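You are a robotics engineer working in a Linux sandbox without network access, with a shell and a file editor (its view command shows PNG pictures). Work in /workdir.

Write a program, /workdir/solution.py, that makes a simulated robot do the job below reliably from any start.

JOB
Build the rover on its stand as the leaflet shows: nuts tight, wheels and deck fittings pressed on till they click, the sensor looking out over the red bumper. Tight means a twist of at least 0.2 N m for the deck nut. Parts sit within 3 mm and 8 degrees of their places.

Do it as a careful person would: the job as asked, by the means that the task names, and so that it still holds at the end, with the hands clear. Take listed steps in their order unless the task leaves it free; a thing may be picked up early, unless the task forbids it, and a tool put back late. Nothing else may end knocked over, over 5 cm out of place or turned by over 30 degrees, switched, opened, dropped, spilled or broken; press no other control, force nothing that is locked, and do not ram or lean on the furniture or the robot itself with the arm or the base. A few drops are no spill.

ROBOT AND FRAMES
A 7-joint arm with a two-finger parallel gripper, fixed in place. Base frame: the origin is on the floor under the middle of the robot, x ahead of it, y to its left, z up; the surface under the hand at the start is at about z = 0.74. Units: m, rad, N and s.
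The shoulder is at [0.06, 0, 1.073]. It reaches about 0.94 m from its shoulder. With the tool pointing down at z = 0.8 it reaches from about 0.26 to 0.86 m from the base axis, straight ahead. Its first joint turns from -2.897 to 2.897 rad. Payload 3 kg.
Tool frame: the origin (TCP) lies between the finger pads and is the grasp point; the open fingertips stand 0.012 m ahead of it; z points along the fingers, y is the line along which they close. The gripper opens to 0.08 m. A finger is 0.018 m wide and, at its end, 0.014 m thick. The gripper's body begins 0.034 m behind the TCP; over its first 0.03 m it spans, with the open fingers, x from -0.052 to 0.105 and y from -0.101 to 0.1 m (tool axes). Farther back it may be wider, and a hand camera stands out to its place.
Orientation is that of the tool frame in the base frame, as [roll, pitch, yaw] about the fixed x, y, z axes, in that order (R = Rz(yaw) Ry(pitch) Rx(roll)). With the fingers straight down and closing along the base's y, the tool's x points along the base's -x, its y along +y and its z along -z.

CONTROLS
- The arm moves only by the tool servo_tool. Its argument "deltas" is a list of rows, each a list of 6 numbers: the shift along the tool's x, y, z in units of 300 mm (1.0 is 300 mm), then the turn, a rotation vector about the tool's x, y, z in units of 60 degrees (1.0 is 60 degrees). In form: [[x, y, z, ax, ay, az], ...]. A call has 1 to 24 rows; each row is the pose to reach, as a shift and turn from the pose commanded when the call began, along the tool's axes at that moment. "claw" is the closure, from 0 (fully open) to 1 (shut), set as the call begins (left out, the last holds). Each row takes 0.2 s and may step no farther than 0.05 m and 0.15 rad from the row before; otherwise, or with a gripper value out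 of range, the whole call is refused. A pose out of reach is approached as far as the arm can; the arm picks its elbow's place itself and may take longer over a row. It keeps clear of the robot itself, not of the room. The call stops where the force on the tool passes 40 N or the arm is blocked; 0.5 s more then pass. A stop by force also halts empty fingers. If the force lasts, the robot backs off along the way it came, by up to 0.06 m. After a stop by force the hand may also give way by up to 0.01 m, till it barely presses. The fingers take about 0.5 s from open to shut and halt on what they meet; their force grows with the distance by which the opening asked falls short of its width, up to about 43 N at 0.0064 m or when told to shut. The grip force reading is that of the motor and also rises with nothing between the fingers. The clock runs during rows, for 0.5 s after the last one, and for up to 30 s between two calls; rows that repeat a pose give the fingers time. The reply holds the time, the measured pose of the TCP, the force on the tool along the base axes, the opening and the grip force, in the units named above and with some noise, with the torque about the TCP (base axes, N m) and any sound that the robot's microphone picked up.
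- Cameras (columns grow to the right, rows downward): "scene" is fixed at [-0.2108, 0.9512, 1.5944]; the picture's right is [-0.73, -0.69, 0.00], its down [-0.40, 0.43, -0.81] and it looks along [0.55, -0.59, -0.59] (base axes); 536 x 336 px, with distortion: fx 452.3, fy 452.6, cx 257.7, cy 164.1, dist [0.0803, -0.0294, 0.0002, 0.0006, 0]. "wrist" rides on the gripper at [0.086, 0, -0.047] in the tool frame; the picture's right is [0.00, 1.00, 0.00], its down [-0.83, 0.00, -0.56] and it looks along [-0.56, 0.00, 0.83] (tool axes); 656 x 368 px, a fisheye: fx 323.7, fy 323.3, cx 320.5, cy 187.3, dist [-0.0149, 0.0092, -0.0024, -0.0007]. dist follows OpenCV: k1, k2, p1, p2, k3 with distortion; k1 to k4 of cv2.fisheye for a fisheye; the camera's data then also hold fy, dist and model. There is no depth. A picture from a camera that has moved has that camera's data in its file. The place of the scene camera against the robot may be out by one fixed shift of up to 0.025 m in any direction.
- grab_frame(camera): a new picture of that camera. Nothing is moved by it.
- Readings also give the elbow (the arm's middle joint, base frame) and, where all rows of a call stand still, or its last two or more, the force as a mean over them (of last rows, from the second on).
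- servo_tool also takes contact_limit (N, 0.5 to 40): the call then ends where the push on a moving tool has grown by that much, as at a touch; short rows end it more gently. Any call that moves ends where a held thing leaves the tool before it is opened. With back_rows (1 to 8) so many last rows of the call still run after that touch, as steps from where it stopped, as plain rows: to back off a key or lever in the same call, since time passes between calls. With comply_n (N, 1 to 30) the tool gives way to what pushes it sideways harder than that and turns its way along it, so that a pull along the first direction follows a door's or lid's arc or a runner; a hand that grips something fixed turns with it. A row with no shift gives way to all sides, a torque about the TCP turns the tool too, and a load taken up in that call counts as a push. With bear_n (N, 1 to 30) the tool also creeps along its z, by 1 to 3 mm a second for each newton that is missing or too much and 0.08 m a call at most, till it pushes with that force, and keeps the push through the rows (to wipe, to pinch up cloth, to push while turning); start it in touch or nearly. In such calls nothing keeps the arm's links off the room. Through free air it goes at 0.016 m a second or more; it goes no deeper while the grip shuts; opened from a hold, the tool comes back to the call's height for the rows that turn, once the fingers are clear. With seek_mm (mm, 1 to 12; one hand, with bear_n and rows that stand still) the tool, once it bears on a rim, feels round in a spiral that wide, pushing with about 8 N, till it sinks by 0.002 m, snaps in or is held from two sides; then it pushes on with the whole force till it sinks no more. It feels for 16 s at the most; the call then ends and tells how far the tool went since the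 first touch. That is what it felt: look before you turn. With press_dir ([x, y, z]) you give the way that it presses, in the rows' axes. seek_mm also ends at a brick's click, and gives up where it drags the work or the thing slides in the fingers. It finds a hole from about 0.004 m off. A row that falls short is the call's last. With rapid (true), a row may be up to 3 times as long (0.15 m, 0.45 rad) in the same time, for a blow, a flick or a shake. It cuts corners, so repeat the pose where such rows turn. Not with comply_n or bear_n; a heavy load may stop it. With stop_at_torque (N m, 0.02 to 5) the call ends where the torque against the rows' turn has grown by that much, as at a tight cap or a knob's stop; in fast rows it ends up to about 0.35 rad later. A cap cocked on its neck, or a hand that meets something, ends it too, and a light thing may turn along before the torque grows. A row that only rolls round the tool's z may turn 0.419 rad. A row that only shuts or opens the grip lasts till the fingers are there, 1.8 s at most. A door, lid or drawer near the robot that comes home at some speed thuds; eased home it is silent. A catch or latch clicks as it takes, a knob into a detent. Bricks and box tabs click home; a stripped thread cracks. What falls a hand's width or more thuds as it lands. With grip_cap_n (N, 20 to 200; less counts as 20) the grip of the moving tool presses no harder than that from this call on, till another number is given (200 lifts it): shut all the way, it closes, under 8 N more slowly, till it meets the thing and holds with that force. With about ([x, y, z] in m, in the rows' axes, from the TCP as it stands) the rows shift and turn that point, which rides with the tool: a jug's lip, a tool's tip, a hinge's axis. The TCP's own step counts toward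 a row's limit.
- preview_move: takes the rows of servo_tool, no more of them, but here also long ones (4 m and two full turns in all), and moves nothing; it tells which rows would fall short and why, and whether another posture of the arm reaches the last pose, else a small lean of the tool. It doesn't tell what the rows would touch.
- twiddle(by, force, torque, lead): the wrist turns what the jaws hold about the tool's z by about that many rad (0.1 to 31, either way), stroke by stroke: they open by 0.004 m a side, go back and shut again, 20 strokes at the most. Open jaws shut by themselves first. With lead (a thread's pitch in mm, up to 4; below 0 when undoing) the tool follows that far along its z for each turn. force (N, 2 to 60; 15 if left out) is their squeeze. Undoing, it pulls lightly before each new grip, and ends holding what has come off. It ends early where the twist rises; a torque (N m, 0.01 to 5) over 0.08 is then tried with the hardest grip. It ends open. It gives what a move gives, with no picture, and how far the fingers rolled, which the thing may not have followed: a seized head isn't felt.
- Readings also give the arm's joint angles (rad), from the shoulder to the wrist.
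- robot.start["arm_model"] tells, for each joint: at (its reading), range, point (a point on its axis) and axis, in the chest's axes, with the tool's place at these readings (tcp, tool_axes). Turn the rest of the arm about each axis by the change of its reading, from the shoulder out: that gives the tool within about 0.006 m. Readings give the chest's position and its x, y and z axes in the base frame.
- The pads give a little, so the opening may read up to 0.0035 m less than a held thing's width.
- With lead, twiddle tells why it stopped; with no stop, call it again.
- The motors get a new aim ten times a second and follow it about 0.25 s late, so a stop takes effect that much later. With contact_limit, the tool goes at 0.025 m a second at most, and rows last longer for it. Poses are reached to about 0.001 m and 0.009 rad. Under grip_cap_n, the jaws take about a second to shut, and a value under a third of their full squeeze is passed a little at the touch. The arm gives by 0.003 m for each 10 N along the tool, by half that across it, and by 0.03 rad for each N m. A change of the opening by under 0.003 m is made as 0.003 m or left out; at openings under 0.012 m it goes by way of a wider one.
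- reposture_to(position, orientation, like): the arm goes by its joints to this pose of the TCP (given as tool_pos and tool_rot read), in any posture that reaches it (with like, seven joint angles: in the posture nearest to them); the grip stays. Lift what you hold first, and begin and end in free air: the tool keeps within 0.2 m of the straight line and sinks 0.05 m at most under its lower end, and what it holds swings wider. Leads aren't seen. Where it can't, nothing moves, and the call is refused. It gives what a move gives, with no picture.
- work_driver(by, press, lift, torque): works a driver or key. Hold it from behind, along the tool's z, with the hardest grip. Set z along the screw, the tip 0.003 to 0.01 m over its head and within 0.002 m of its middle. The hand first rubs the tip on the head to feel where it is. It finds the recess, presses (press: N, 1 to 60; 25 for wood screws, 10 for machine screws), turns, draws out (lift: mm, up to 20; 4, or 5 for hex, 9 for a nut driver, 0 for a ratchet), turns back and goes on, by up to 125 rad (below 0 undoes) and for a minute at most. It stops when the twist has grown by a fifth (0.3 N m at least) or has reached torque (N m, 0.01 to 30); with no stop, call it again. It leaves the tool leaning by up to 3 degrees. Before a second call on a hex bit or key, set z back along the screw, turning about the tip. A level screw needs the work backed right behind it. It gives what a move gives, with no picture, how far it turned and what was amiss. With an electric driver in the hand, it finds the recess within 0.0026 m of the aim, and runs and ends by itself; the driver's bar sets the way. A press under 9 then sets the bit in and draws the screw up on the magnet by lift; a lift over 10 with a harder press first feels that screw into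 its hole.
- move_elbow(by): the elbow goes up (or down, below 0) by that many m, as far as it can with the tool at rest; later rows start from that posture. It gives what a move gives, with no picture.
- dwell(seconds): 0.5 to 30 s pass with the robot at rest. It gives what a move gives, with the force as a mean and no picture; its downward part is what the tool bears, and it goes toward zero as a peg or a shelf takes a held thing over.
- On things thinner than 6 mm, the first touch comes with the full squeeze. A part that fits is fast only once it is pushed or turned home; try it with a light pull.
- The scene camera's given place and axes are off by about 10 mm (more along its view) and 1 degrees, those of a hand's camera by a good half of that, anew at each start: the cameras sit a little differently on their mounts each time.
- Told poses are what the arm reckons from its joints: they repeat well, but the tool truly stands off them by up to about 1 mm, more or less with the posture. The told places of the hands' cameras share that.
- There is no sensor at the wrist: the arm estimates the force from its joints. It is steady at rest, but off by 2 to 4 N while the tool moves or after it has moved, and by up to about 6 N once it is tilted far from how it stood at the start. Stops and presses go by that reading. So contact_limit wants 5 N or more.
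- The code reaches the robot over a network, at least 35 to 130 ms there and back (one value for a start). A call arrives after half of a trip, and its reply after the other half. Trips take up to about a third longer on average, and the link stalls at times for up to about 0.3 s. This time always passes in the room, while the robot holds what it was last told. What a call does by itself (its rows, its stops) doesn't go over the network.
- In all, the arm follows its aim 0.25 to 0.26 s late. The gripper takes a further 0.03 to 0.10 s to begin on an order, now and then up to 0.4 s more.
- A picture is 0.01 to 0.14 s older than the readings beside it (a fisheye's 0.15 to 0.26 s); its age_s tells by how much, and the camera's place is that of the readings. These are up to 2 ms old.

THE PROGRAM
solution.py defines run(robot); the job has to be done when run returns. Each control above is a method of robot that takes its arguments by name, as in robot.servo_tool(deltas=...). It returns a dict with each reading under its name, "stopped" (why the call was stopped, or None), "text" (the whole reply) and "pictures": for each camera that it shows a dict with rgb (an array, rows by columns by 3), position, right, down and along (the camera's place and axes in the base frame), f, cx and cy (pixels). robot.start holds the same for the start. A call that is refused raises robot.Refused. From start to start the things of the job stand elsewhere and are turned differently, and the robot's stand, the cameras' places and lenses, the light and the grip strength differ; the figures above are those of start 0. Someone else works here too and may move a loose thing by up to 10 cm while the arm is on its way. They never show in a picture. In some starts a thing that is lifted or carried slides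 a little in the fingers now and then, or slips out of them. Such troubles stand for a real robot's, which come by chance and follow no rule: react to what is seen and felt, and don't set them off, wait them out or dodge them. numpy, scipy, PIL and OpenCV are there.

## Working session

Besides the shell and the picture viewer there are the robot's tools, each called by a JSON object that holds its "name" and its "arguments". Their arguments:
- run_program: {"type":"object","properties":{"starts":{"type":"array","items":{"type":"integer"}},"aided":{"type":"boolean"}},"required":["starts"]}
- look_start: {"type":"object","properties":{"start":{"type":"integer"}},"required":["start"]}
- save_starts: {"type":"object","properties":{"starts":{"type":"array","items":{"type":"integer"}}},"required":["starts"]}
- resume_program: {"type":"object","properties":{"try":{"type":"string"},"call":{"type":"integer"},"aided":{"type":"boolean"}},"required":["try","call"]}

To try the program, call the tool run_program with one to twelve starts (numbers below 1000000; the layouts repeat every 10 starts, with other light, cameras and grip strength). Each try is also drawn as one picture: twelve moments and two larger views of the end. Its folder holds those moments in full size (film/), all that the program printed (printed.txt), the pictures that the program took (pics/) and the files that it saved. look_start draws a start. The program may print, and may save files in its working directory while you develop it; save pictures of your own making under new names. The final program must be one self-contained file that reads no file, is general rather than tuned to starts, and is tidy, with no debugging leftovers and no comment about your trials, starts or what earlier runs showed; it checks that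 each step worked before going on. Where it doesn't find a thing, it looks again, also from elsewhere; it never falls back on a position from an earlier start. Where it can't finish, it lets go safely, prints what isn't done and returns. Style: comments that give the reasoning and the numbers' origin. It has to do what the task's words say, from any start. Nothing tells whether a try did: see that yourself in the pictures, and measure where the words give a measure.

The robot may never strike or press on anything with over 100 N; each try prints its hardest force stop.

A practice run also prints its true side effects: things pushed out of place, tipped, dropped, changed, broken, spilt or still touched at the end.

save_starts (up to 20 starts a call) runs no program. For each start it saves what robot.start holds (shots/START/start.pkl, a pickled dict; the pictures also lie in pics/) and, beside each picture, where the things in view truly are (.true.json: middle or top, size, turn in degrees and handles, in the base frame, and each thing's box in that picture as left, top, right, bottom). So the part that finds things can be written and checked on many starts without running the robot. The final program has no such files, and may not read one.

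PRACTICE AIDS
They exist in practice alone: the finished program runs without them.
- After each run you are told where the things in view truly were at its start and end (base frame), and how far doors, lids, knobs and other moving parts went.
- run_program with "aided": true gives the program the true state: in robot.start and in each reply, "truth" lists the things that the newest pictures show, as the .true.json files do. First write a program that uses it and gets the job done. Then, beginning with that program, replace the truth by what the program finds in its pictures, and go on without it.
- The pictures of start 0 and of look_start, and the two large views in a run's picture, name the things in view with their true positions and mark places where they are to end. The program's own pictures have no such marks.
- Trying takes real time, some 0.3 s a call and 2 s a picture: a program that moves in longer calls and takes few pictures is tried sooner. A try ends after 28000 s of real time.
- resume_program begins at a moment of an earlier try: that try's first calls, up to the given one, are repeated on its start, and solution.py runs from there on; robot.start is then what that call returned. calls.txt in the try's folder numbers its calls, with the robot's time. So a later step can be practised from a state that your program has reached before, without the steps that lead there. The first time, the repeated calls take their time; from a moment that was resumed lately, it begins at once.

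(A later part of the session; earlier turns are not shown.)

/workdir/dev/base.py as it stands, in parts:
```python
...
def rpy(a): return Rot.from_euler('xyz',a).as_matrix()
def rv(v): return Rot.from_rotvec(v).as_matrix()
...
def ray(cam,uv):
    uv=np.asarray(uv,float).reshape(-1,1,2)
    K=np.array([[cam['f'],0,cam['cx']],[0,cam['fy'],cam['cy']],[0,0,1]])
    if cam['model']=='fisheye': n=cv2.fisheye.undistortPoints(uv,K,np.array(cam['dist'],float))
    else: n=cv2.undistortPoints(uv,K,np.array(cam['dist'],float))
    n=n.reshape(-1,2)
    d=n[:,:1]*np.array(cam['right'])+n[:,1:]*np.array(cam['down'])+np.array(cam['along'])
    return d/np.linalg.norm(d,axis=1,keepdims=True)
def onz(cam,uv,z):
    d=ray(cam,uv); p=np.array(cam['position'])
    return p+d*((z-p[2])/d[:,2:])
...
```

View /workdir/v/a.png

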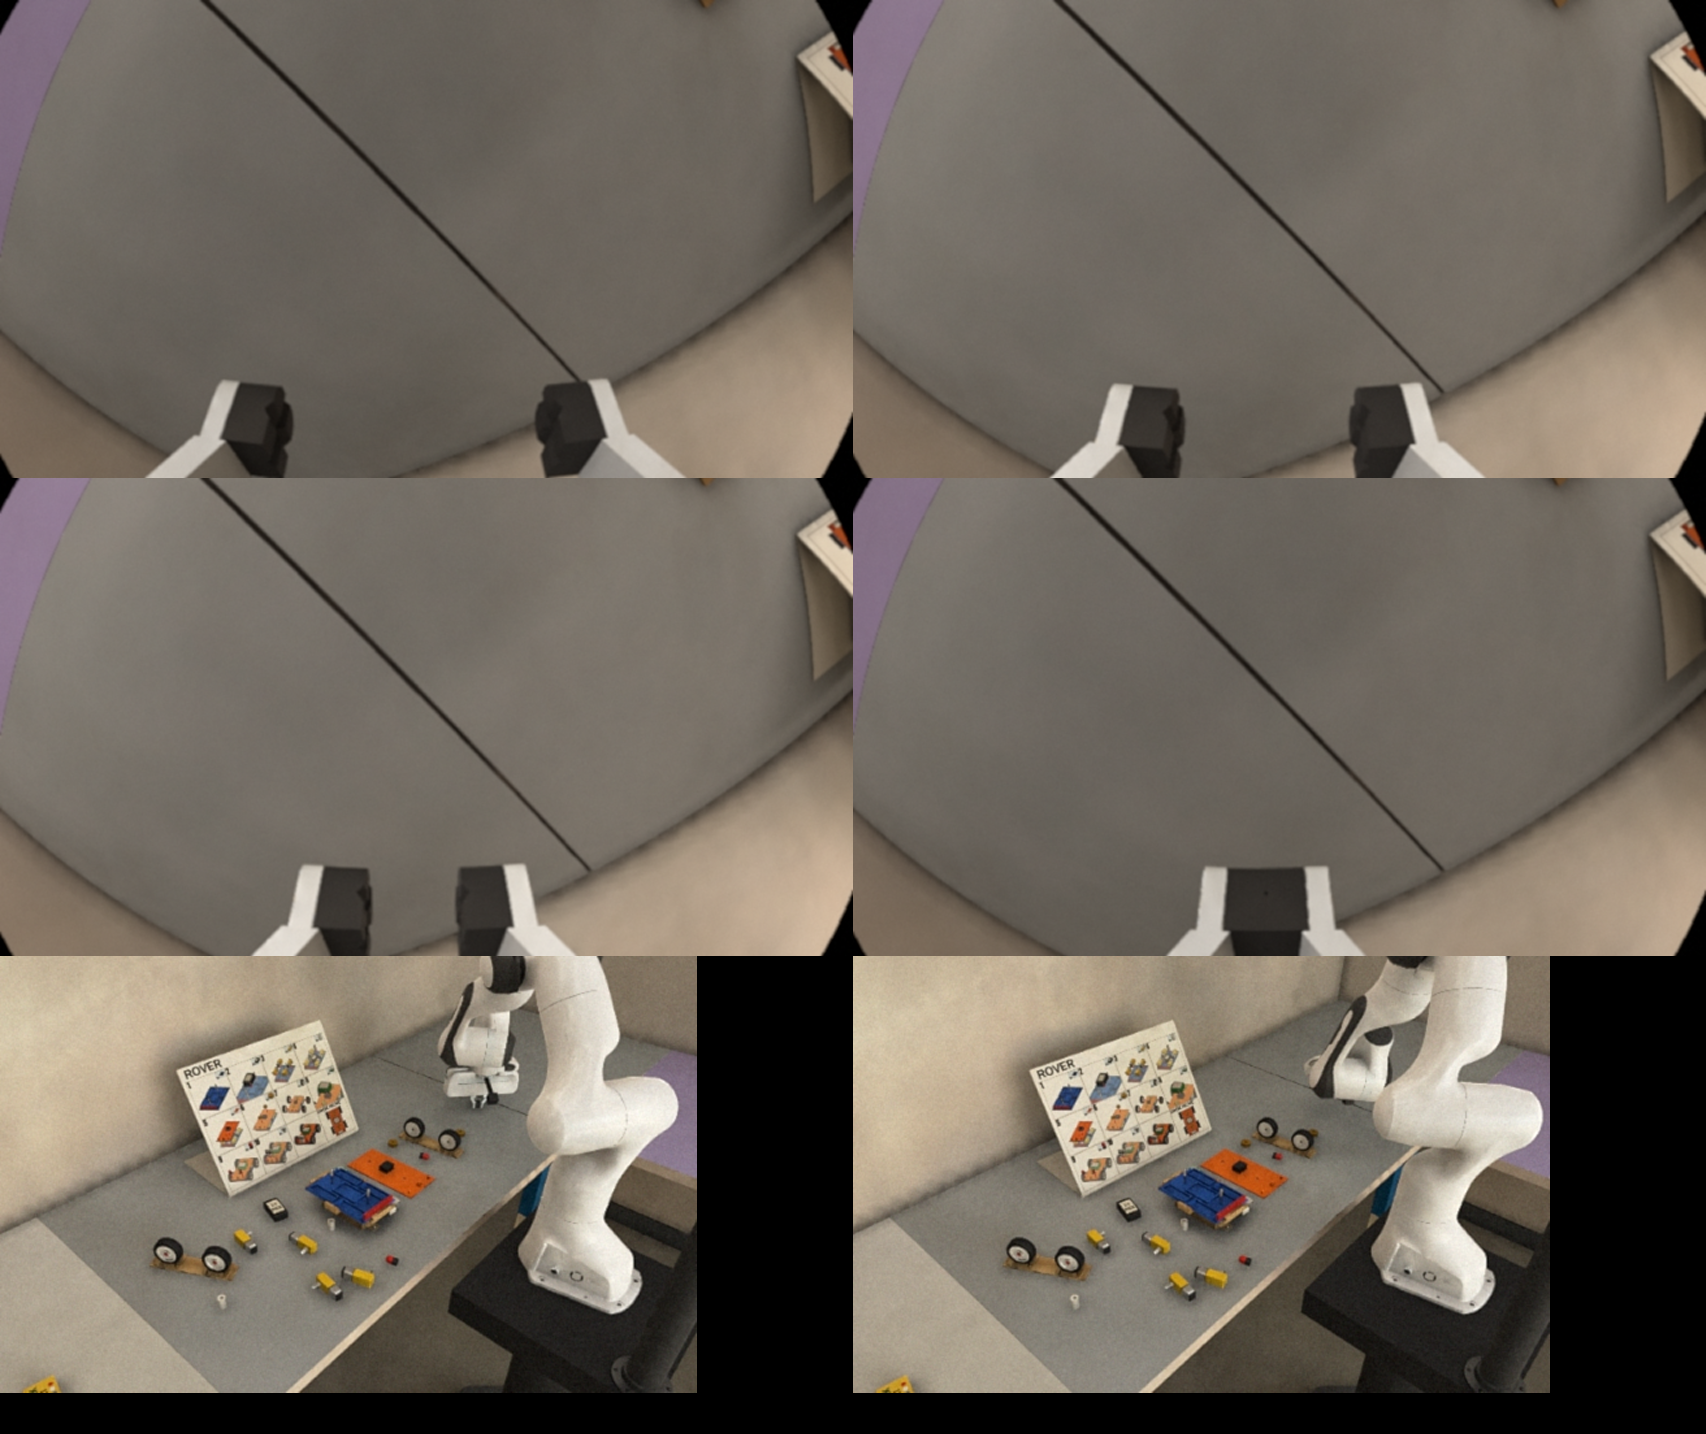

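```bash
cd /workdir; cat > dev/ba.py <<'EOF'
import sys; sys.path.insert(0,'dev')
from base import *
from scipy.optimize import least_squares
from scipy.sparse import lil_matrix
L=pickle.load(open('runs/003_start0/log.pkl','rb'))
cams=[l[1]['pictures']['wrist'] for l in L]
for l in L[::6]:
    c=l[1]['pictures']['wrist'];R=rpy(l[2]['tool_rot']);p=np.array(l[2]['tool_pos'])
    print(np.round(R.T@(c['position']-p),4),np.round(R.T@c['right'],4),np.round(R.T@c['along'],4),c['age_s'])
sift=cv2.SIFT_create(contrastThreshold=0.015)
F=[]
for c in cams:
    g=cv2.cvtColor(c['rgb'],cv2.COLOR_RGB2GRAY); m=np.full(g.shape,255,np.uint8); m[280:]=0
    k,d=sift.detectAndCompute(g,m); F.append((np.array([p.pt for p in k])-0.25,d))
pairs=[]
bf=cv2.BFMatcher()
for i in range(len(cams)):
  for j in range(i):
    M=[a for a,b in bf.knnMatch(F[i][1],F[j][1],k=2) if a.distance<0.65*b.distance]
    if len(M)<8: continue
    ui=F[i][0][[m.queryIdx for m in M]];uj=F[j][0][[m.trainIdx for m in M]]
    di,dj=ray(cams[i],ui),ray(cams[j],uj);b=cams[j]['position']-cams[i]['position']
    n=np.cross(di,dj);e=np.abs(n@b)/np.linalg.norm(n,axis=1)
    ok=e<0.006
    if ok.sum()>=8: pairs.append((i,j,ui[ok],uj[ok]))
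print(len(pairs),sum(len(p[2]) for p in pairs))
Rc=[np.stack([c['right'],c['down'],c['along']],1) for c in cams]
loc=[(i,j,ray(cams[i],a)@Rc[i],ray(cams[j],b)@Rc[j]) for i,j,a,b in pairs]
N=len(cams)
def res(x,per):
    R=[Rc[i]@rv(x[3:6])@(rv(x[9+6*i:12+6*i]) if per else np.eye(3)) for i in range(N)]
    P=[cams[i]['position']+Rc[i]@x[:3]+(x[6+6*i:9+6*i] if per else 0) for i in range(N)]
    o=[]
    for i,j,a,b in loc:
        di,dj=a@R[i].T,b@R[j].T;t=P[j]-P[i];t/=np.linalg.norm(t)
        e=np.cross(di,dj)@t
        o.append(324*e/np.sqrt((np.cross(di,t)**2).sum(1)+(np.cross(dj,t)**2).sum(1))/0.3)
    if per: o.append((x[6:].reshape(-1,6)/([0.0003]*3+[0.001]*3)).ravel())
    return np.concatenate(o)
s=least_squares(res,np.zeros(6),args=(0,),loss='cauchy',x_scale=1e-3);print(s.x,np.median(np.abs(s.fun))*0.3)
s=least_squares(res,np.r_[s.x,np.zeros(6*N)],args=(1,),loss='cauchy',x_scale=1e-3,max_nfev=30);print(s.x[:6],np.median(np.abs(s.fun))*0.3)
print(np.round(s.x[6:].reshape(-1,6)*1000,2)[::3])
pickle.dump(s.x,open('dev/he0.pkl','wb'))
EOF
python3 dev/ba.py
```

```text
[ 0.0852  0.0004 -0.0477] [1.6e-03 1.0e+00 3.0e-04] [-5.620e-01  7.000e-04  8.271e-01] 0.216
[ 0.0855  0.001  -0.0475] [ 1.9e-03  1.0e+00 -9.0e-04] [-0.5622  0.0018  0.8271] 0.22
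[ 0.0854  0.0006 -0.0478] [-3.e-04  1.e+00  6.e-04] [-5.616e-01 -6.000e-04  8.275e-01] 0.237
[ 0.0852  0.0005 -0.0479] [ 1.2e-03  1.0e+00 -5.0e-04] [-0.5619  0.0011  0.8273] 0.227
[ 0.085   0.001  -0.0479] [ 0.0017  1.     -0.0016] [-0.5597  0.0023  0.8286] 0.224
[ 0.0853  0.0004 -0.0476] [0.0013 1.     0.0019] [-0.5623 -0.0009  0.827 ] 0.237
81 2582
[-0.0011741  -0.00089907  0.00613378 -0.0047781  -0.00237388  0.00571167] 0.6023159059254497
[ 0.00026118  0.00165111  0.00673941 -0.00319557 -0.00094876  0.00593242] 0.18538555377053909
[[ 0.19  1.2   0.27 -0.72 -0.75 -0.23]
 [ 0.02  0.12 -0.01  0.29 -0.27  0.22]
 [-0.28  0.92 -0.14  0.08 -0.25 -0.16]
 [-0.14 -0.24 -0.09  0.54  4.11  0.04]
 [-0.15  0.12  0.91  0.12 -0.62  1.61]
 [-0.06  0.11 -0.01  0.19  0.1  -1.1 ]
 [ 0.05  0.12 -0.07 -0.09 -8.77 -0.04]
 [-0.41 -0.42  0.2   0.21 -7.29 -0.23]
 [ 2.27 -0.06 -0.05 -0.1  -0.35 -2.01]
 [ 0.01  0.08 -0.46  0.26 -0.18 -0.02]
 [ 0.05  0.05  0.25  0.03  1.44  0.39]]
```

```bash
mkdir -p /workdir/src; cd /workdir; cat > src/a_geom.py <<'EOF'
import itertools
import time

import cv2
import numpy as np
from scipy.spatial.transform import Rotation

# ---------------------------------------------------------------------------
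# Poses are 4 x 4 matrices.  Lengths are metres, except in the shape tables.
# ---------------------------------------------------------------------------
MM = 0.001
DEG = np.pi / 180
EX, EY, EZ = np.eye(3)


def unit(v):
    v = np.asarray(v, float)
    return v / np.maximum(np.linalg.norm(v, axis=-1, keepdims=True), 1e-12)


def pose(p=(0, 0, 0), R=None):
    T = np.eye(4)
    T[:3, 3] = p
    if R is not None:
        T[:3, :3] = R
    return T


def shift(x=0.0, y=0.0, z=0.0):
    return pose((x, y, z))


def turn(vector):
    return pose(R=cv2.Rodrigues(np.asarray(vector, float))[0])


def rot_x(a):
    return turn(a * EX)


def rot_y(a):
    return turn(a * EY)


def rot_z(a):
    return turn(a * EZ)


def inv(T):
    return pose(-T[:3, :3].T @ T[:3, 3], T[:3, :3].T)


def apply(T, points):
    return np.asarray(points, float) @ T[:3, :3].T + T[:3, 3]


def moved(T, offset):
    """T displaced along the base axes."""
    return pose(T[:3, 3] + offset, T[:3, :3])


def rotvec(T):
    return Rotation.from_matrix(T[:3, :3]).as_rotvec()


def gap(A, B):
    """Distance and angle between two poses."""
    D = inv(A) @ B
    return np.linalg.norm(D[:3, 3]), np.linalg.norm(rotvec(D))


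def blend(A, B, t):
    D = inv(A) @ B
    return A @ pose(t * D[:3, 3]) @ turn(t * rotvec(D))


def heading(v):
    return np.arctan2(v[1], v[0])


def level(a):
    return np.array([np.cos(a), np.sin(a), 0.0])


def wrap(a):
    return (a + np.pi) % (2 * np.pi) - np.pi


def frame(z, x, p=(0, 0, 0)):
    """The pose with this z axis whose x axis is as near to x as it can be."""
    z = unit(z)
    x = unit(x - z * (z @ x))
    return pose(p, np.stack([x, np.cross(z, x), z], 1))
EOF
cat > dev/kin.py <<'EOF'

class Kinematics:
    def __init__(self, start):
        model = start["arm_model"]
        chest = pose(start["chest position"], np.array(start["chest axes"]).T)
        self.at = np.array(model["at"])
        self.low, self.high = np.array(model["range"]).T
        self.points = apply(chest, model["point"])
        self.axes = unit(np.array(model["axis"]) @ chest[:3, :3].T)
        tool = np.array(model["tool_axes"])
        self.home = chest @ frame(tool[2], tool[0], model["tcp"])
        self.shoulder = self.points[0]

    def forward(self, q):
        """Tool poses, joint points and joint axes for a batch of postures."""
        n = len(q)
        R, p = np.tile(np.eye(3), (n, 1, 1)), np.zeros((n, 3))
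        points, axes = np.zeros((n, 7, 3)), np.zeros((n, 7, 3))
        for j in range(7):
            points[:, j], axes[:, j] = R @ self.points[j] + p, R @ self.axes[j]
            R = R @ Rotation.from_rotvec(np.outer(q[:, j] - self.at[j], self.axes[j])).as_matrix()
            p = points[:, j] - R @ self.points[j]
        T = np.tile(np.eye(4), (n, 1, 1))
        T[:, :3, :3], T[:, :3, 3] = R, p
        return T @ self.home, points, axes

    def seed(self, T):
        """The plain elbow-up posture that faces each pose."""
        q = np.tile([0.0, 0.6, 0.0, 1.9, 0.0, 0.6, 0.0], (len(T), 1))
        wrist = T[:, :3, 3] - 0.2 * T[:, :3, 2] - self.shoulder
        q[:, 0] = np.arctan2(wrist[:, 1], wrist[:, 0])
        now = self.forward(q)[0]
        spin = Rotation.from_matrix(now[:, :3, :3].transpose(0, 2, 1) @ T[:, :3, :3]).as_quat()
        middle = (self.low[6] + self.high[6]) / 2
        q[:, 6] = middle + wrap(2 * np.arctan2(spin[:, 2], spin[:, 3]) - middle)
        return q

    def solve(self, T, q=None, margin=0.06):
        """Damped least squares for a batch of poses: postures, and which are reached."""
        T = np.asarray(T)
        q = self.seed(T) if q is None else np.array(np.broadcast_to(q, (len(T), 7)))
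        low, high = self.low + margin, self.high - margin
        low[3] = 0.5  # the elbow is stretched at 0.47 rad
        q = np.clip(q, low, high)
        free = np.ones_like(q)
        for _ in range(40):
            now, points, axes = self.forward(q)
            spin = Rotation.from_matrix(T[:, :3, :3] @ now[:, :3, :3].transpose(0, 2, 1)).as_rotvec()
            error = np.hstack([T[:, :3, 3] - now[:, :3, 3], 0.3 * spin])
            good = np.linalg.norm(error, axis=1) < 0.0005
            if good.all():
                break
            J = np.concatenate([np.cross(axes, now[:, None, :3, 3] - points), 0.3 * axes], 2)
            for _ in range(2):  # a joint that is at its end and pushed outward sits the step out
                W = J * free[:, :, None]
                A = W.transpose(0, 2, 1) @ W + 0.0004 * np.eye(6)
                step = (W @ np.linalg.solve(A, error[:, :, None]))[:, :, 0]
                push = (J @ error[:, :, None])[:, :, 0] * (1 - free) + step
                free = 1.0 - (((q <= low) & (push < 0)) | ((q >= high) & (push > 0)))
            step /= np.maximum(1, np.abs(step).max(1, keepdims=True) / 0.4)
            q = np.clip(q + step, low, high)
        return q, good

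CAM0 = pose((0.086,0,-0.047), frame([-0.5619,0,0.8272],EY)[:3,:3])
def tool_of(r): return pose(r['tool_pos'], Rotation.from_euler('xyz', r['tool_rot']).as_matrix())
class Arm:
    def __init__(s,robot):
        s.r=robot; s.last=robot.start; s.kin=Kinematics(robot.start); s.log=[]
    @property
    def T(s): return tool_of(s.last)
    @property
    def q(s): return np.array(s.last['joint angles'])
    def rows(s,P,**kw):
        for i in range(0,len(P),24):
            T0=inv(s.T if i==0 else P[i-1])
            rows=[list((T0@B)[:3,3]/0.3)+list(rotvec(T0@B)/(60*DEG)) for B in P[i:i+24]]
            s.last=s.r.servo_tool(deltas=rows,**kw)
            if s.last['stopped'] or 'out of reach' in s.last['text']:
                if 'contact_limit' not in kw: print('STOP',s.last['text'].split('\n')[8:])
                return False
        return True
    def line(s,T,step=0.045,rstep=0.14,**kw):
        d,a=gap(s.T,T); n=max(1,int(np.ceil(max(d/step,a/rstep))))
        return s.rows([blend(s.T,T,k/n) for k in range(1,n+1)],**kw)
    def joint(s,T):
        q,ok=s.kin.solve([T])
        if not ok[0]: print('no ik'); return False
        q0,_=s.kin.solve([s.T])
        if abs(q0[0,6]-s.q[6])>3: q0=s.q[None]
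        F=s.kin.forward(q0+np.linspace(0,1,200)[:,None]*(q-q0))[0]
        P=[];prev=s.T
        for a,b in zip(F[:-1],F[1:]):
            d,an=gap(prev,b)
            if d>0.047 or an>0.14: P.append(a); prev=a
        return s.rows(P+[F[-1]])
    def snap(s,name='',cam='wrist'):
        time.sleep(0.7)
        r=s.r.grab_frame(camera=cam); s.log.append((name,r,s.last))
        return r
    def save(s):
        import pickle; pickle.dump(s.log,open('log.pkl','wb'))
def view(target,dist,az,tilt,roll=0):
    """camera looks at target, tilted from straight down toward azimuth az; the fingers are toward az+roll"""
    d=np.sin(tilt)*level(az)-np.cos(tilt)*EZ
    C=frame(d,np.cross(level(az+roll),d),np.asarray(target)-dist*d)
    return C@inv(CAM0)
EOF
cat > dev/e3.py <<'EOF'
def run(robot):
    a=Arm(robot)
    t=time.time()
    P=np.array([0.66,-0.42,0.87])
    a.line(moved(a.T,[0,-0.2,0]))
    B=lambda az:frame(-EZ,-level(az),P)
    a.joint(B(-0.56))
    print(a.last['tool_pos'],a.last['tool_rot'])
    for k in range(3):
        a.last=robot.dwell(seconds=0.5); print('dwell',a.last['tool_pos'],a.last['tool_rot'],a.last['force'])
    for k in range(4):
        a.line(B(-0.56)); D=inv(B(-0.56))@a.T; print('corr',np.round(D[:3,3]*1000,2),np.round(rotvec(D)*1000,1),a.last['force'])
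    for dx in [0.3,0.6,0.9,0.6,0.3,0,1,0]:
        G=B(-0.56)@shift(dx*MM);a.line(G); D=inv(G)@a.T; print('small',dx,np.round(D[:3,3]*1000,2),np.round(rotvec(D)*1000,1),a.last['force'])
    a.line(a.T,claw=0.75)
    def touch(T,name,z0):
        if not a.joint(T): return
        T=T.copy();T[2,3]=z0; a.line(T,step=0.03); T[2,3]=0.735
        a.line(T,contact_limit=6,step=0.004); r=a.last
        print(name,'z %.4f'%(r['tool_pos'][2]-0.74),r['force'],r['wrist_torque'],np.round(r['joint angles'],2),np.round(np.degrees(rotvec(inv(T)@a.T)),1), r['clock'],r['stopped'] and r['stopped'][15:70])
        T[2,3]=P[2]; a.line(T)
    touch(B(-0.56),'y0',0.77)
    for d in [40,45,55]:
        touch(moved(B(-0.56),[0.1,-0.08,0])@rot_y(-d*DEG),'ylow%d'%d,0.805)
    for d in [15,25,35,50]:
        touch(B(-0.56)@rot_x(d*DEG),'x%d'%d,0.765+max(0,0.115*np.sin(np.radians(d))-0.034*np.cos(np.radians(d))))
    for d in [45,52,60,70,80]:
        touch(moved(B(1.0),[-0.05,0.12,0])@rot_y(d*DEG),'yhigh%d'%d,0.775 if d<50 else 0.81)
    print(time.time()-t,a.last['text'])
    t=a.last['clock']
    q,ok=a.kin.solve([moved(B(-0.3),[-0.2,0.3,0.15])])
    T=a.kin.forward(q)[0][0]
    r=robot.reposture_to(position=list(T[:3,3]),orientation=list(Rotation.from_matrix(T[:3,:3]).as_euler('xyz')),like=list(q[0]))
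    print(q,r['clock']-t,r['text'])
EOF
cat src/a_geom.py dev/kin.py dev/e3.py > solution.py; python3 -c "
exec(open('solution.py').read())
import pickle
d=pickle.load(open('shots/0/start.pkl','rb'));K=Kinematics(d)
L=pickle.load(open('runs/003_start0/log.pkl','rb'))
T=K.forward(np.array([l[2]['joint angles'] for l in L]))[0]
print(np.round([gap(a,tool_of(l[2])) for a,l in zip(T,L)][::4],4))
t=time.time();q,ok=K.solve(T);print(ok,time.time()-t,np.round(q[::4],2))
P=np.array([0.66,-0.42,0.8]);B=lambda az:frame(-EZ,-level(az),P)
print(K.solve([moved(B(-0.56),[0.1,-0.08,0])@rot_y(-d*DEG) for d in [40,45,55]]+[B(-0.56)@rot_x(d*DEG) for d in [15,50]]+[moved(B(1.0),[-0.05,0.12,0])@rot_y(d*DEG) for d in [45,60,80]]))
"
```

```text
[[0.0007 0.003 ]
 [0.0008 0.0016]
 [0.0005 0.0016]
 [0.0003 0.0014]
 [0.0007 0.0026]
 [0.0003 0.0013]
 [0.0008 0.0013]
 [0.0004 0.0025]
 [0.0004 0.0022]]
[ True  True  True  True  True  True  True  True  True  True  True  True
  True  True  True  True  True  True  True  True  True  True  True  True
  True  True  True  True  True  True  True  True  True] 0.010648250579833984 [[ 0.48  0.56 -0.11  1.55 -0.13  0.7   0.48]
 [-0.08  0.43  0.02  1.94  0.02  0.5  -0.08]
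 [ 0.44  0.67 -0.03  1.67 -0.04  0.7   0.44]
 [ 0.35  0.05  0.07  2.45  0.12  0.87  0.32]
 [-0.6  -0.08  0.4   2.82  0.82  0.59 -0.93]
 [ 0.88 -0.06 -0.28  2.77 -0.57  0.7   1.08]
 [ 0.56  0.31  0.11  2.19  0.15  0.84  0.55]
 [-0.93  0.05  0.26  2.55  0.44  0.81 -1.01]
 [ 0.39  0.06 -0.48  2.67 -0.83  0.47  0.66]]
(array([[-0.66068341,  1.21204687,  0.06523616,  1.11975269,  0.0272166 ,
         0.11487945, -0.12582608],
       [-0.67543588,  1.2264752 ,  0.09034356,  1.14681004,  0.02412366,
        -0.01225552, -0.14418042],
       [-0.71438348,  1.29006744,  0.1550747 ,  1.1441129 , -0.01939014,
        -0.24066383, -0.16666686],
       [-0.44416769,  0.93525124, -0.1587306 ,  1.36867019, -0.17782962,
         0.85705753,  0.1381728 ],
       [-0.13336192,  1.12402819, -0.457938  ,  1.22195683, -0.50857133,
         1.08108619,  0.47665541],
       [ 0.05300188,  0.82871896, -0.43641043,  1.72551946, -0.53695977,
         0.95566773, -0.9063489 ],
       [ 0.14681908,  0.9540872 , -0.49330621,  1.61759844, -0.63116249,
         1.14499096, -0.81969795],
       [ 0.22866362,  1.16044   , -0.55393941,  1.44420495, -0.7170229 ,
         1.40548477, -0.77404696]]), array([ True,  True,  True,  True,  True,  True,  True,  True]))
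```

{"name": "run_program", "arguments": {"starts": [0]}}

```text
start 0: the program ran to its end; ended at 104 s after 71 calls; force stops 0; side effects: none; picture: runs/006_start0/film.png
truly, at the start (base frame, m): power pack middle [0.572, 0.292, 0.749], turned -106.0 degrees; drive motor middle [0.453, 0.334, 0.751], turned 4.0 degrees; drive motor middle [0.331, 0.385, 0.751], turned 172.0 degrees; drive motor middle [0.312, 0.313, 0.751], turned 19.0 degrees; drive motor middle [0.537, 0.397, 0.751], turned 173.0 degrees; rover deck middle [0.481, -0.001, 0.75], turned -89.0 degrees; spacer middle [0.448, 0.245, 0.751], turned -12.0 degrees; spacer middle [0.448, 0.537, 0.751], turned -49.0 degrees; rover wheel middle [0.524, 0.487, 0.773], turned 30.0 degrees; rover wheel middle [0.434, -0.176, 0.773], turned 8.0 degrees; rover wheel middle [0.61, 0.537, 0.773], turned 30.0 degrees; rover wheel middle [0.533, -0.163, 0.773], turned 8.0 degrees; deck nut middle [0.549, -0.097, 0.747], turned -8.0 degrees; beacon light middle [0.29, 0.238, 0.748], turned 14.0 degrees; deck nut middle [0.451, -0.256, 0.747], turned -37.0 degrees; beacon light middle [0.456, -0.106, 0.748], turned -161.0 degrees
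truly, at the end (base frame, m): power pack middle [0.572, 0.292, 0.749], turned -106.0 degrees; drive motor middle [0.453, 0.334, 0.751], turned 4.0 degrees; drive motor middle [0.331, 0.385, 0.751], turned 172.0 degrees; drive motor middle [0.312, 0.313, 0.751], turned 19.0 degrees; drive motor middle [0.537, 0.397, 0.751], turned 173.0 degrees; rover deck middle [0.481, -0.001, 0.75], turned -89.0 degrees; spacer middle [0.448, 0.245, 0.751], turned -12.0 degrees; spacer middle [0.448, 0.537, 0.751], turned -49.0 degrees; rover wheel middle [0.524, 0.487, 0.773], turned 30.0 degrees; rover wheel middle [0.434, -0.176, 0.773], turned 8.0 degrees; rover wheel middle [0.61, 0.537, 0.773], turned 30.0 degrees; rover wheel middle [0.533, -0.163, 0.773], turned 8.0 degrees; deck nut middle [0.549, -0.097, 0.747], turned -8.0 degrees; beacon light middle [0.29, 0.238, 0.748], turned 14.0 degrees; deck nut middle [0.451, -0.256, 0.747], turned -37.0 degrees; beacon light middle [0.456, -0.106, 0.748], turned -161.0 degrees
.08 -0.43  1.33  0.16  0.82 -0.02] [-0.   0.2 -0.2] 49.3 4: the force on the tool changed by as much as was aske
x25 z 0.0214 [-0.8, -3.6, 0.9] [0.26, -0.15, 0.0] [-0.17  1.11 -0.51  1.31  0.02  0.84  0.12] [ 0.   0.1 -0. ] 54.6 7: the force on the tool changed by as much as was aske
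x35 z 0.0239 [-1.9, -2.7, 3.4] [0.34, -0.23, -0.02] [-0.1   1.16 -0.57  1.27 -0.09  0.9   0.24] [-0.5  0.3 -0.1] 61.1 13: the force on the tool changed by as much as was ask
x50 z 0.0495 [-1.8, -1.9, 0.5] [-0.02, -0.19, 0.17] [ 0.    1.23 -0.68  1.22 -0.24  1.02  0.37] [-0.1 -0.1  0. ] 67.4 13: the force on the tool changed by as much as was ask
yhigh45 z 0.0150 [0.2, -3.5, -0.5] [0.12, -0.05, -0.05] [ 0.02  0.92 -0.4   1.67 -0.54  0.92 -0.87] [-0.3 -0.1  0.2] 74.7 7: the force on the tool changed by as much as was aske
yhigh52 z 0.0144 [-2.0, -2.1, -0.7] [-0.04, -0.05, 0.22] [ 0.06  0.98 -0.42  1.62 -0.61  1.02 -0.81] [ 0.   0.4 -0.1] 81.8 16: the force on the tool changed by as much as was ask
yhigh60 z 0.0224 [-1.8, -3.8, 0.5] [0.06, -0.27, -0.03] [ 0.09  1.02 -0.43  1.57 -0.66  1.13 -0.77] [ 0.3 -0.  -0.2] 88.5 14: the force on the tool changed by as much as was ask
yhigh70 z 0.0335 [-0.6, -3.7, 0.1] [-0.18, -0.16, 0.13] [ 0.14  1.09 -0.45  1.49 -0.72  1.29 -0.75] [-0.1 -0.2 -0.4] 94.8 11: the force on the tool changed by as much as was ask
yhigh80 z 0.0434 [-2.2, -2.9, 1.9] [-0.11, -0.25, 0.23] [ 0.17  1.18 -0.48  1.41 -0.77  1.43 -0.74] [ 0.   0.1 -0.3] 100.3 9: the force on the tool changed by as much as was aske
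89.66602563858032 clock: 101.3
tool_pos: [0.6098, -0.3, 0.8698]
tool_rot: [3.142, -1.396, -2.138]
force: [-3.5, -3.1, -1.1]
wrist_torque: [-0.33, -0.13, 0.35]
grip_width: 0.0203
grasp_force: 0.1
joint angles: [0.222, 0.981, -0.525, 1.545, -0.817, 1.45, -0.796]
elbow: [0.364, 0.026, 1.1899]
joints allow a turn about the tool's z of: [3.491, -2.967]
chest position: [0.0002, 0.0001, 1.0731]
chest axes: [[1.0, 0.0, -0.0001], [0.0, 1.0, 0.0], [0.0001, 0.0, 1.0]]
[[-2.91643776e-01 -3.27888981e-01 -3.65475952e-05  2.56308753e+00
  -4.63495388e-05  9.06237877e-01  8.29456496e-03]] 2.9000000000000057 clock: 104.2
tool_pos: [0.4598, -0.1197, 1.0205]
tool_rot: [-3.14, 0.002, 2.845]
force: [0.9, -3.2, 0.5]
wrist_torque: [0.34, -0.11, -0.19]
grip_width: 0.0203
grasp_force: 0.1
joint angles: [-0.258, -0.33, -0.033, 2.564, -0.016, 0.906, 0.017]
elbow: [0.0351, 0.0042, 1.399]
chest position: [0.0, 0.0001, 1.0731]
chest axes: [[1.0, 0.0, 0.0], [0.0, 1.0, 0.0], [0.0, 0.0, 1.0]]
```

```bash
cd /workdir; cat $(ls -d runs/*_start0 | tail -1)/printed.txt | head -c 4500
```

```text
[0.6591, -0.4197, 0.8695] [-3.138, 0.0, 2.583]
dwell [0.6591, -0.4195, 0.8698] [-3.138, 0.0, 2.583] [0.3, -0.9, -0.1]
dwell [0.6591, -0.4195, 0.8698] [-3.138, 0.0, 2.583] [0.4, -1.0, -0.1]
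dwell [0.6591, -0.4195, 0.8698] [-3.138, 0.0, 2.583] [0.3, -0.9, -0.2]
corr [ 0.09 -0.41  0.2 ] [-5.6 -3.  -1.4] [-1.1, -1.9, -1.0]
corr [-0.23 -0.56 -0.3 ] [-0.4  5.   5.6] [0.3, -1.6, 0.4]
corr [-0.59  0.37  0.  ] [ 1.6 -5.  -5.4] [-1.2, -1.2, 2.0]
corr [ 0.18 -0.47 -0.2 ] [0.6 4.  5.6] [-1.9, -2.2, -0.5]
small 0.3 [0.21 0.62 0.2 ] [ 1.6 -4.  -3.4] [1.0, -1.0, -0.4]
small 0.6 [-0.29 -0.07 -0.2 ] [-1.6  7.  -1.4] [-1.0, -2.6, 1.0]
small 0.9 [ 0.21 -0.11  0.2 ] [ 2.6 -2.  -1.4] [-0.2, -3.7, 1.3]
small 0.6 [-0.32  0.06 -0.1 ] [ 2.6 -2.  -1.4] [-1.1, -2.2, 1.7]
small 0.3 [ 0.2   0.04 -0.2 ] [-6.6 -3.   7.6] [-0.4, -1.8, 0.3]
small 0 [ 0.41  0.09 -0.3 ] [ 1.6 -2.  -1.4] [-0.7, -1.5, 2.2]
small 1 [-0.28  0.02  0.2 ] [-1.6  9.  -1.4] [-0.7, -2.7, 2.7]
small 0 [-0.24 -0.2   0.2 ] [ 1.6 -2.  -1.4] [0.7, -2.6, 1.6]
y0 z 0.0124 [-0.7, -1.8, 1.7] [0.13, -0.23, 0.16] [-0.41  1.04 -0.27  1.32  0.32  0.82 -0.21] [ 0.  -0.  -0.1] 23.2 7: the force on the tool changed by as much as was aske
ylow40 z 0.0227 [0.2, -1.1, 1.0] [-0.03, -0.11, 0.33] [-0.54  1.32 -0.08  1.    0.44  0.14 -0.38] [0.2 0.5 0.2] 32.3 14: the force on the tool changed by as much as was ask
ylow45 z 0.0323 [-1.0, -1.5, 2.9] [0.12, -0.14, 0.39] [-0.59  1.31  0.02  1.05  0.42  0.01 -0.45] [0.  0.2 0.1] 38.0 11: the force on the tool changed by as much as was ask
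ylow55 z 0.0497 [-4.8, -0.6, 3.1] [0.35, 0.1, 0.47] [-0.72  1.33  0.27  1.09  0.32 -0.23 -0.58] [0.1 0.3 0.1] 43.2 6: the force on the tool changed by as much as was aske
x15 z 0.0183 [-1.6, -2.1, 3.2] [0.21, -0.18, 0.06] [-0.25  1.08 -0.43  1.33  0.16  0.82 -0.02] [-0.   0.2 -0.2] 49.3 4: the force on the tool changed by as much as was aske
x25 z 0.0214 [-0.8, -3.6, 0.9] [0.26, -0.15, 0.0] [-0.17  1.11 -0.51  1.31  0.02  0.84  0.12] [ 0.   0.1 -0. ] 54.6 7: the force on the tool changed by as much as was aske
x35 z 0.0239 [-1.9, -2.7, 3.4] [0.34, -0.23, -0.02] [-0.1   1.16 -0.57  1.27 -0.09  0.9   0.24] [-0.5  0.3 -0.1] 61.1 13: the force on the tool changed by as much as was ask
x50 z 0.0495 [-1.8, -1.9, 0.5] [-0.02, -0.19, 0.17] [ 0.    1.23 -0.68  1.22 -0.24  1.02  0.37] [-0.1 -0.1  0. ] 67.4 13: the force on the tool changed by as much as was ask
yhigh45 z 0.0150 [0.2, -3.5, -0.5] [0.12, -0.05, -0.05] [ 0.02  0.92 -0.4   1.67 -0.54  0.92 -0.87] [-0.3 -0.1  0.2] 74.7 7: the force on the tool changed by as much as was aske
yhigh52 z 0.0144 [-2.0, -2.1, -0.7] [-0.04, -0.05, 0.22] [ 0.06  0.98 -0.42  1.62 -0.61  1.02 -0.81] [ 0.   0.4 -0.1] 81.8 16: the force on the tool changed by as much as was ask
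yhigh60 z 0.0224 [-1.8, -3.8, 0.5] [0.06, -0.27, -0.03] [ 0.09  1.02 -0.43  1.57 -0.66  1.13 -0.77] [ 0.3 -0.  -0.2] 88.5 14: the force on the tool changed by as much as was ask
yhigh70 z 0.0335 [-0.6, -3.7, 0.1] [-0.18, -0.16, 0.13] [ 0.14  1.09 -0.45  1.49 -0.72  1.29 -0.75] [-0.1 -0.2 -0.4] 94.8 11: the force on the tool changed by as much as was ask
yhigh80 z 0.0434 [-2.2, -2.9, 1.9] [-0.11, -0.25, 0.23] [ 0.17  1.18 -0.48  1.41 -0.77  1.43 -0.74] [ 0.   0.1 -0.3] 100.3 9: the force on the tool changed by as much as was aske
89.66602563858032 clock: 101.3
tool_pos: [0.6098, -0.3, 0.8698]
tool_rot: [3.142, -1.396, -2.138]
force: [-3.5, -3.1, -1.1]
wrist_torque: [-0.33, -0.13, 0.35]
grip_width: 0.0203
grasp_force: 0.1
joint angles: [0.222, 0.981, -0.525, 1.545, -0.817, 1.45, -0.796]
elbow: [0.364, 0.026, 1.1899]
joints allow a turn about the tool's z of: [3.491, -2.967]
chest position: [0.0002, 0.0001, 1.0731]
chest axes: [[1.0, 0.0, -0.0001], [0.0, 1.0, 0.0], [0.0001, 0.0, 1.0]]
[[-2.91643776e-01 -3.27888981e-01 -3.65475952e-05  2.56308753e+00
  -4.63495388e-05  9.06237877e-01  8.29456496e-03]] 2.9000000000000057 clock: 104.2
tool_pos: [0.4598, -0.1197, 1.0205]
tool_rot: [-3.14, 0.002, 2.845]
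force: [0.9, -3.2, 0.5]
wrist_torque: [0.34, -0.11, -0.19]
grip_width: 0.0203
grasp_force: 0.1
joint angles: [-0.258, -0.33, -0.033, 2.564, -0.016, 0.906, 0.017]
elbow: [0.0351, 0.0042, 1.399]
chest position: [0.0, 0.0001, 1.0731]
chest axes: [[1.0, 0.0, 0.0], [0.0, 1.0, 0.0], [0.0, 0.0, 1.0]]
```

```bash
cd /workdir; python3 - <<'EOF'
import sys,json; sys.path.insert(0,'dev')
from base import *
sens={1:(406,440),2:(508,259),3:(380,204),4:(475,214),5:(634,187),6:(435,95),7:(420,163),8:(625,218),9:(428,278)}
ctl={1:(324,230),2:(478,273),3:(484,134),4:(520,162),5:(406,359),6:(311,102),7:(363,250),8:(440,374),9:(487,324)}
out={}
for s in range(10):
    d=pickle.load(open(f'shots/{s}/start.pkl','rb'));S=d['pictures']['scene']
    T={}
    for c in ['scene','wrist']:
        for t in json.load(open(f'shots/{s}/pics/000_{c}.true.json'))['things']: T[(t['name'],tuple(t['centre']))]=t
    ts=[t for t in json.load(open(f'shots/{s}/pics/000_scene.true.json'))['things'] if 'box' in t]
    err=np.median([np.array(t['centre'])-onz(S,[(t['box'][0]+t['box'][2])/2,(t['box'][1]+t['box'][3])/2],t['centre'][2])[0] for t in ts],0)
    h=cv2.cvtColor(S['rgb'],cv2.COLOR_RGB2HSV);m=((h[...,0]>100)&(h[...,0]<125)&(h[...,1]>120)&(h[...,2]>30)).astype(np.uint8)
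    n,lab,st,ce=cv2.connectedComponentsWithStats(m);k=1+np.argmax(st[1:,4])
    P=onz(S,np.argwhere(lab==k)[:,::-1],0.787)[:,:2]+err[:2];c=P.mean(0);v=np.linalg.svd(P-c,full_matrices=False)[2][0];v*=-np.sign(v@c)
    parts=[(t['name'],t['centre'],t['yaw']) for t in T.values()]
    parts+=[('sensor',(onz(S,np.array(sens[s])/1.5,0.755)[0]+err).round(3).tolist() if s else [0.385,0.115,0.755],0),('ctl',(onz(S,np.array(ctl[s])/1.5,0.755)[0]+err).round(3).tolist() if s else [0.56,0.13,0.755],0)]
    out[s]=dict(ch=c.round(3).tolist(),yaw=round(float(np.arctan2(v[1],v[0])),3),parts=parts)
    R=np.array([[v[0],v[1]],[-v[1],v[0]]]);Q=(np.array([p[1][:2] for p in parts])-c)@R.T
    print(s,err.round(3),c.round(3),np.hypot(*c).round(2),np.degrees([np.arctan2(-v[1],-v[0]),np.arctan2(c[1],c[0])]).round(),Q.min(0).round(2),Q.max(0).round(2),parts[-2:])
json.dump(out,open('dev/layouts.json','w'))
EOF
cat > dev/e4.py <<'EOF'
def run(robot):
    a=Arm(robot)
    tr=[t for t in robot.start['truth']]
    lay=min(LAY.values(),key=lambda l:sum(min(np.linalg.norm(np.subtract(t['centre'],p[1])) for p in l['parts']) for t in tr))
    c=np.array(lay['ch']+[0.785]); az=heading(c); back=lay['yaw']+np.pi
    t=time.time()
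    def look(name,target,dist,az,tilts,roll=0):
        for tl in tilts:
            T=view(target,dist,az,tl*DEG,roll)
            if a.kin.solve([T])[1][0]:
                a.joint(T); a.snap(name); return
        print('none',name)
    for daz in [-44,-22,0,22,44]:
        look('survey',0.62*level(az+daz*DEG)+0.74*EZ,0.38,az+daz*DEG,[15])
    look('chassis',c,0.22,back,[10,20])
    look('chassis',c,0.21,back+60*DEG,[35])
    look('chassis',c,0.21,back+100*DEG,[20])
    look('chassis',c,0.2,back,[45])
    look('chassis',c,0.21,back-60*DEG,[35])
    look('chassis',c,0.21,back-100*DEG,[20])
    for name,p,yaw in sorted(lay['parts'],key=lambda p:heading(p[1])):
        p=np.array(p)
        look(name,p,0.19,heading(p)+0.5,[15,25,35,45])
        if name in('sensor','ctl','rover deck','rover wheel','power pack'): look(name,p,0.19,heading(p)-0.7,[35,45,55])
    a.save(); print(time.time()-t)
EOF
(cat src/a_geom.py dev/kin.py dev/e4.py; echo "LAY=$(cat dev/layouts.json)") > solution.py
```

```text
0 [-0.002 -0.018  0.   ] [0.468 0.172] 0.5 [-5. 20.] [-0.11 -0.38] [0.18 0.43] [('sensor', [0.385, 0.115, 0.755], 0), ('ctl', [0.56, 0.13, 0.755], 0)]
1 [ 0.019 -0.001  0.   ] [0.62 0.1 ] 0.63 [46.  9.] [-0.16 -0.37] [0.17 0.34] [('sensor', [0.762, -0.239, 0.755], 0), ('ctl', [0.516, 0.114, 0.755], 0)]
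2 [ 0.016  0.01  -0.   ] [0.343 0.457] 0.57 [46. 53.] [-0.2  -0.38] [0.22 0.36] [('sensor', [0.403, 0.196, 0.755], 0), ('ctl', [0.344, 0.257, 0.755], 0)]
3 [-0.004 -0.017  0.   ] [0.413 0.522] 0.67 [43. 52.] [-0.19 -0.39] [0.14 0.44] [('sensor', [0.539, 0.468, 0.755], 0), ('ctl', [0.675, 0.168, 0.755], 0)]
4 [-0.05  0.05  0.  ] [0.432 0.448] 0.62 [41. 46.] [-0.15 -0.42] [0.18 0.45] [('sensor', [0.421, 0.225, 0.755], 0), ('ctl', [0.599, -0.005, 0.755], 0)]
5 [-0.015  0.02  -0.   ] [0.341 0.526] 0.63 [43. 57.] [-0.19 -0.41] [0.18 0.44] [('sensor', [0.704, 0.414, 0.755], 0), ('ctl', [0.234, 0.412, 0.755], 0)]
6 [ 0.023 -0.001  0.   ] [0.415 0.452] 0.61 [44. 47.] [-0.22 -0.46] [0.19 0.37] [('sensor', [0.642, 0.154, 0.755], 0), ('ctl', [0.737, 0.44, 0.755], 0)]
7 [-0.022  0.03   0.   ] [0.479 0.532] 0.72 [44. 48.] [-0.12 -0.42] [0.17 0.47] [('sensor', [0.577, 0.607, 0.755], 0), ('ctl', [0.39, 0.396, 0.755], 0)]
8 [-0.019  0.004  0.   ] [0.412 0.524] 0.67 [45. 52.] [-0.16 -0.38] [0.19 0.39] [('sensor', [0.773, 0.387, 0.755], 0), ('ctl', [0.365, 0.319, 0.755], 0)]
9 [0.007 0.012 0.   ] [0.482 0.455] 0.66 [46. 43.] [-0.16 -0.34] [0.16 0.39] [('sensor', [0.502, 0.353, 0.755], 0), ('ctl', [0.478, 0.238, 0.755], 0)]
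```

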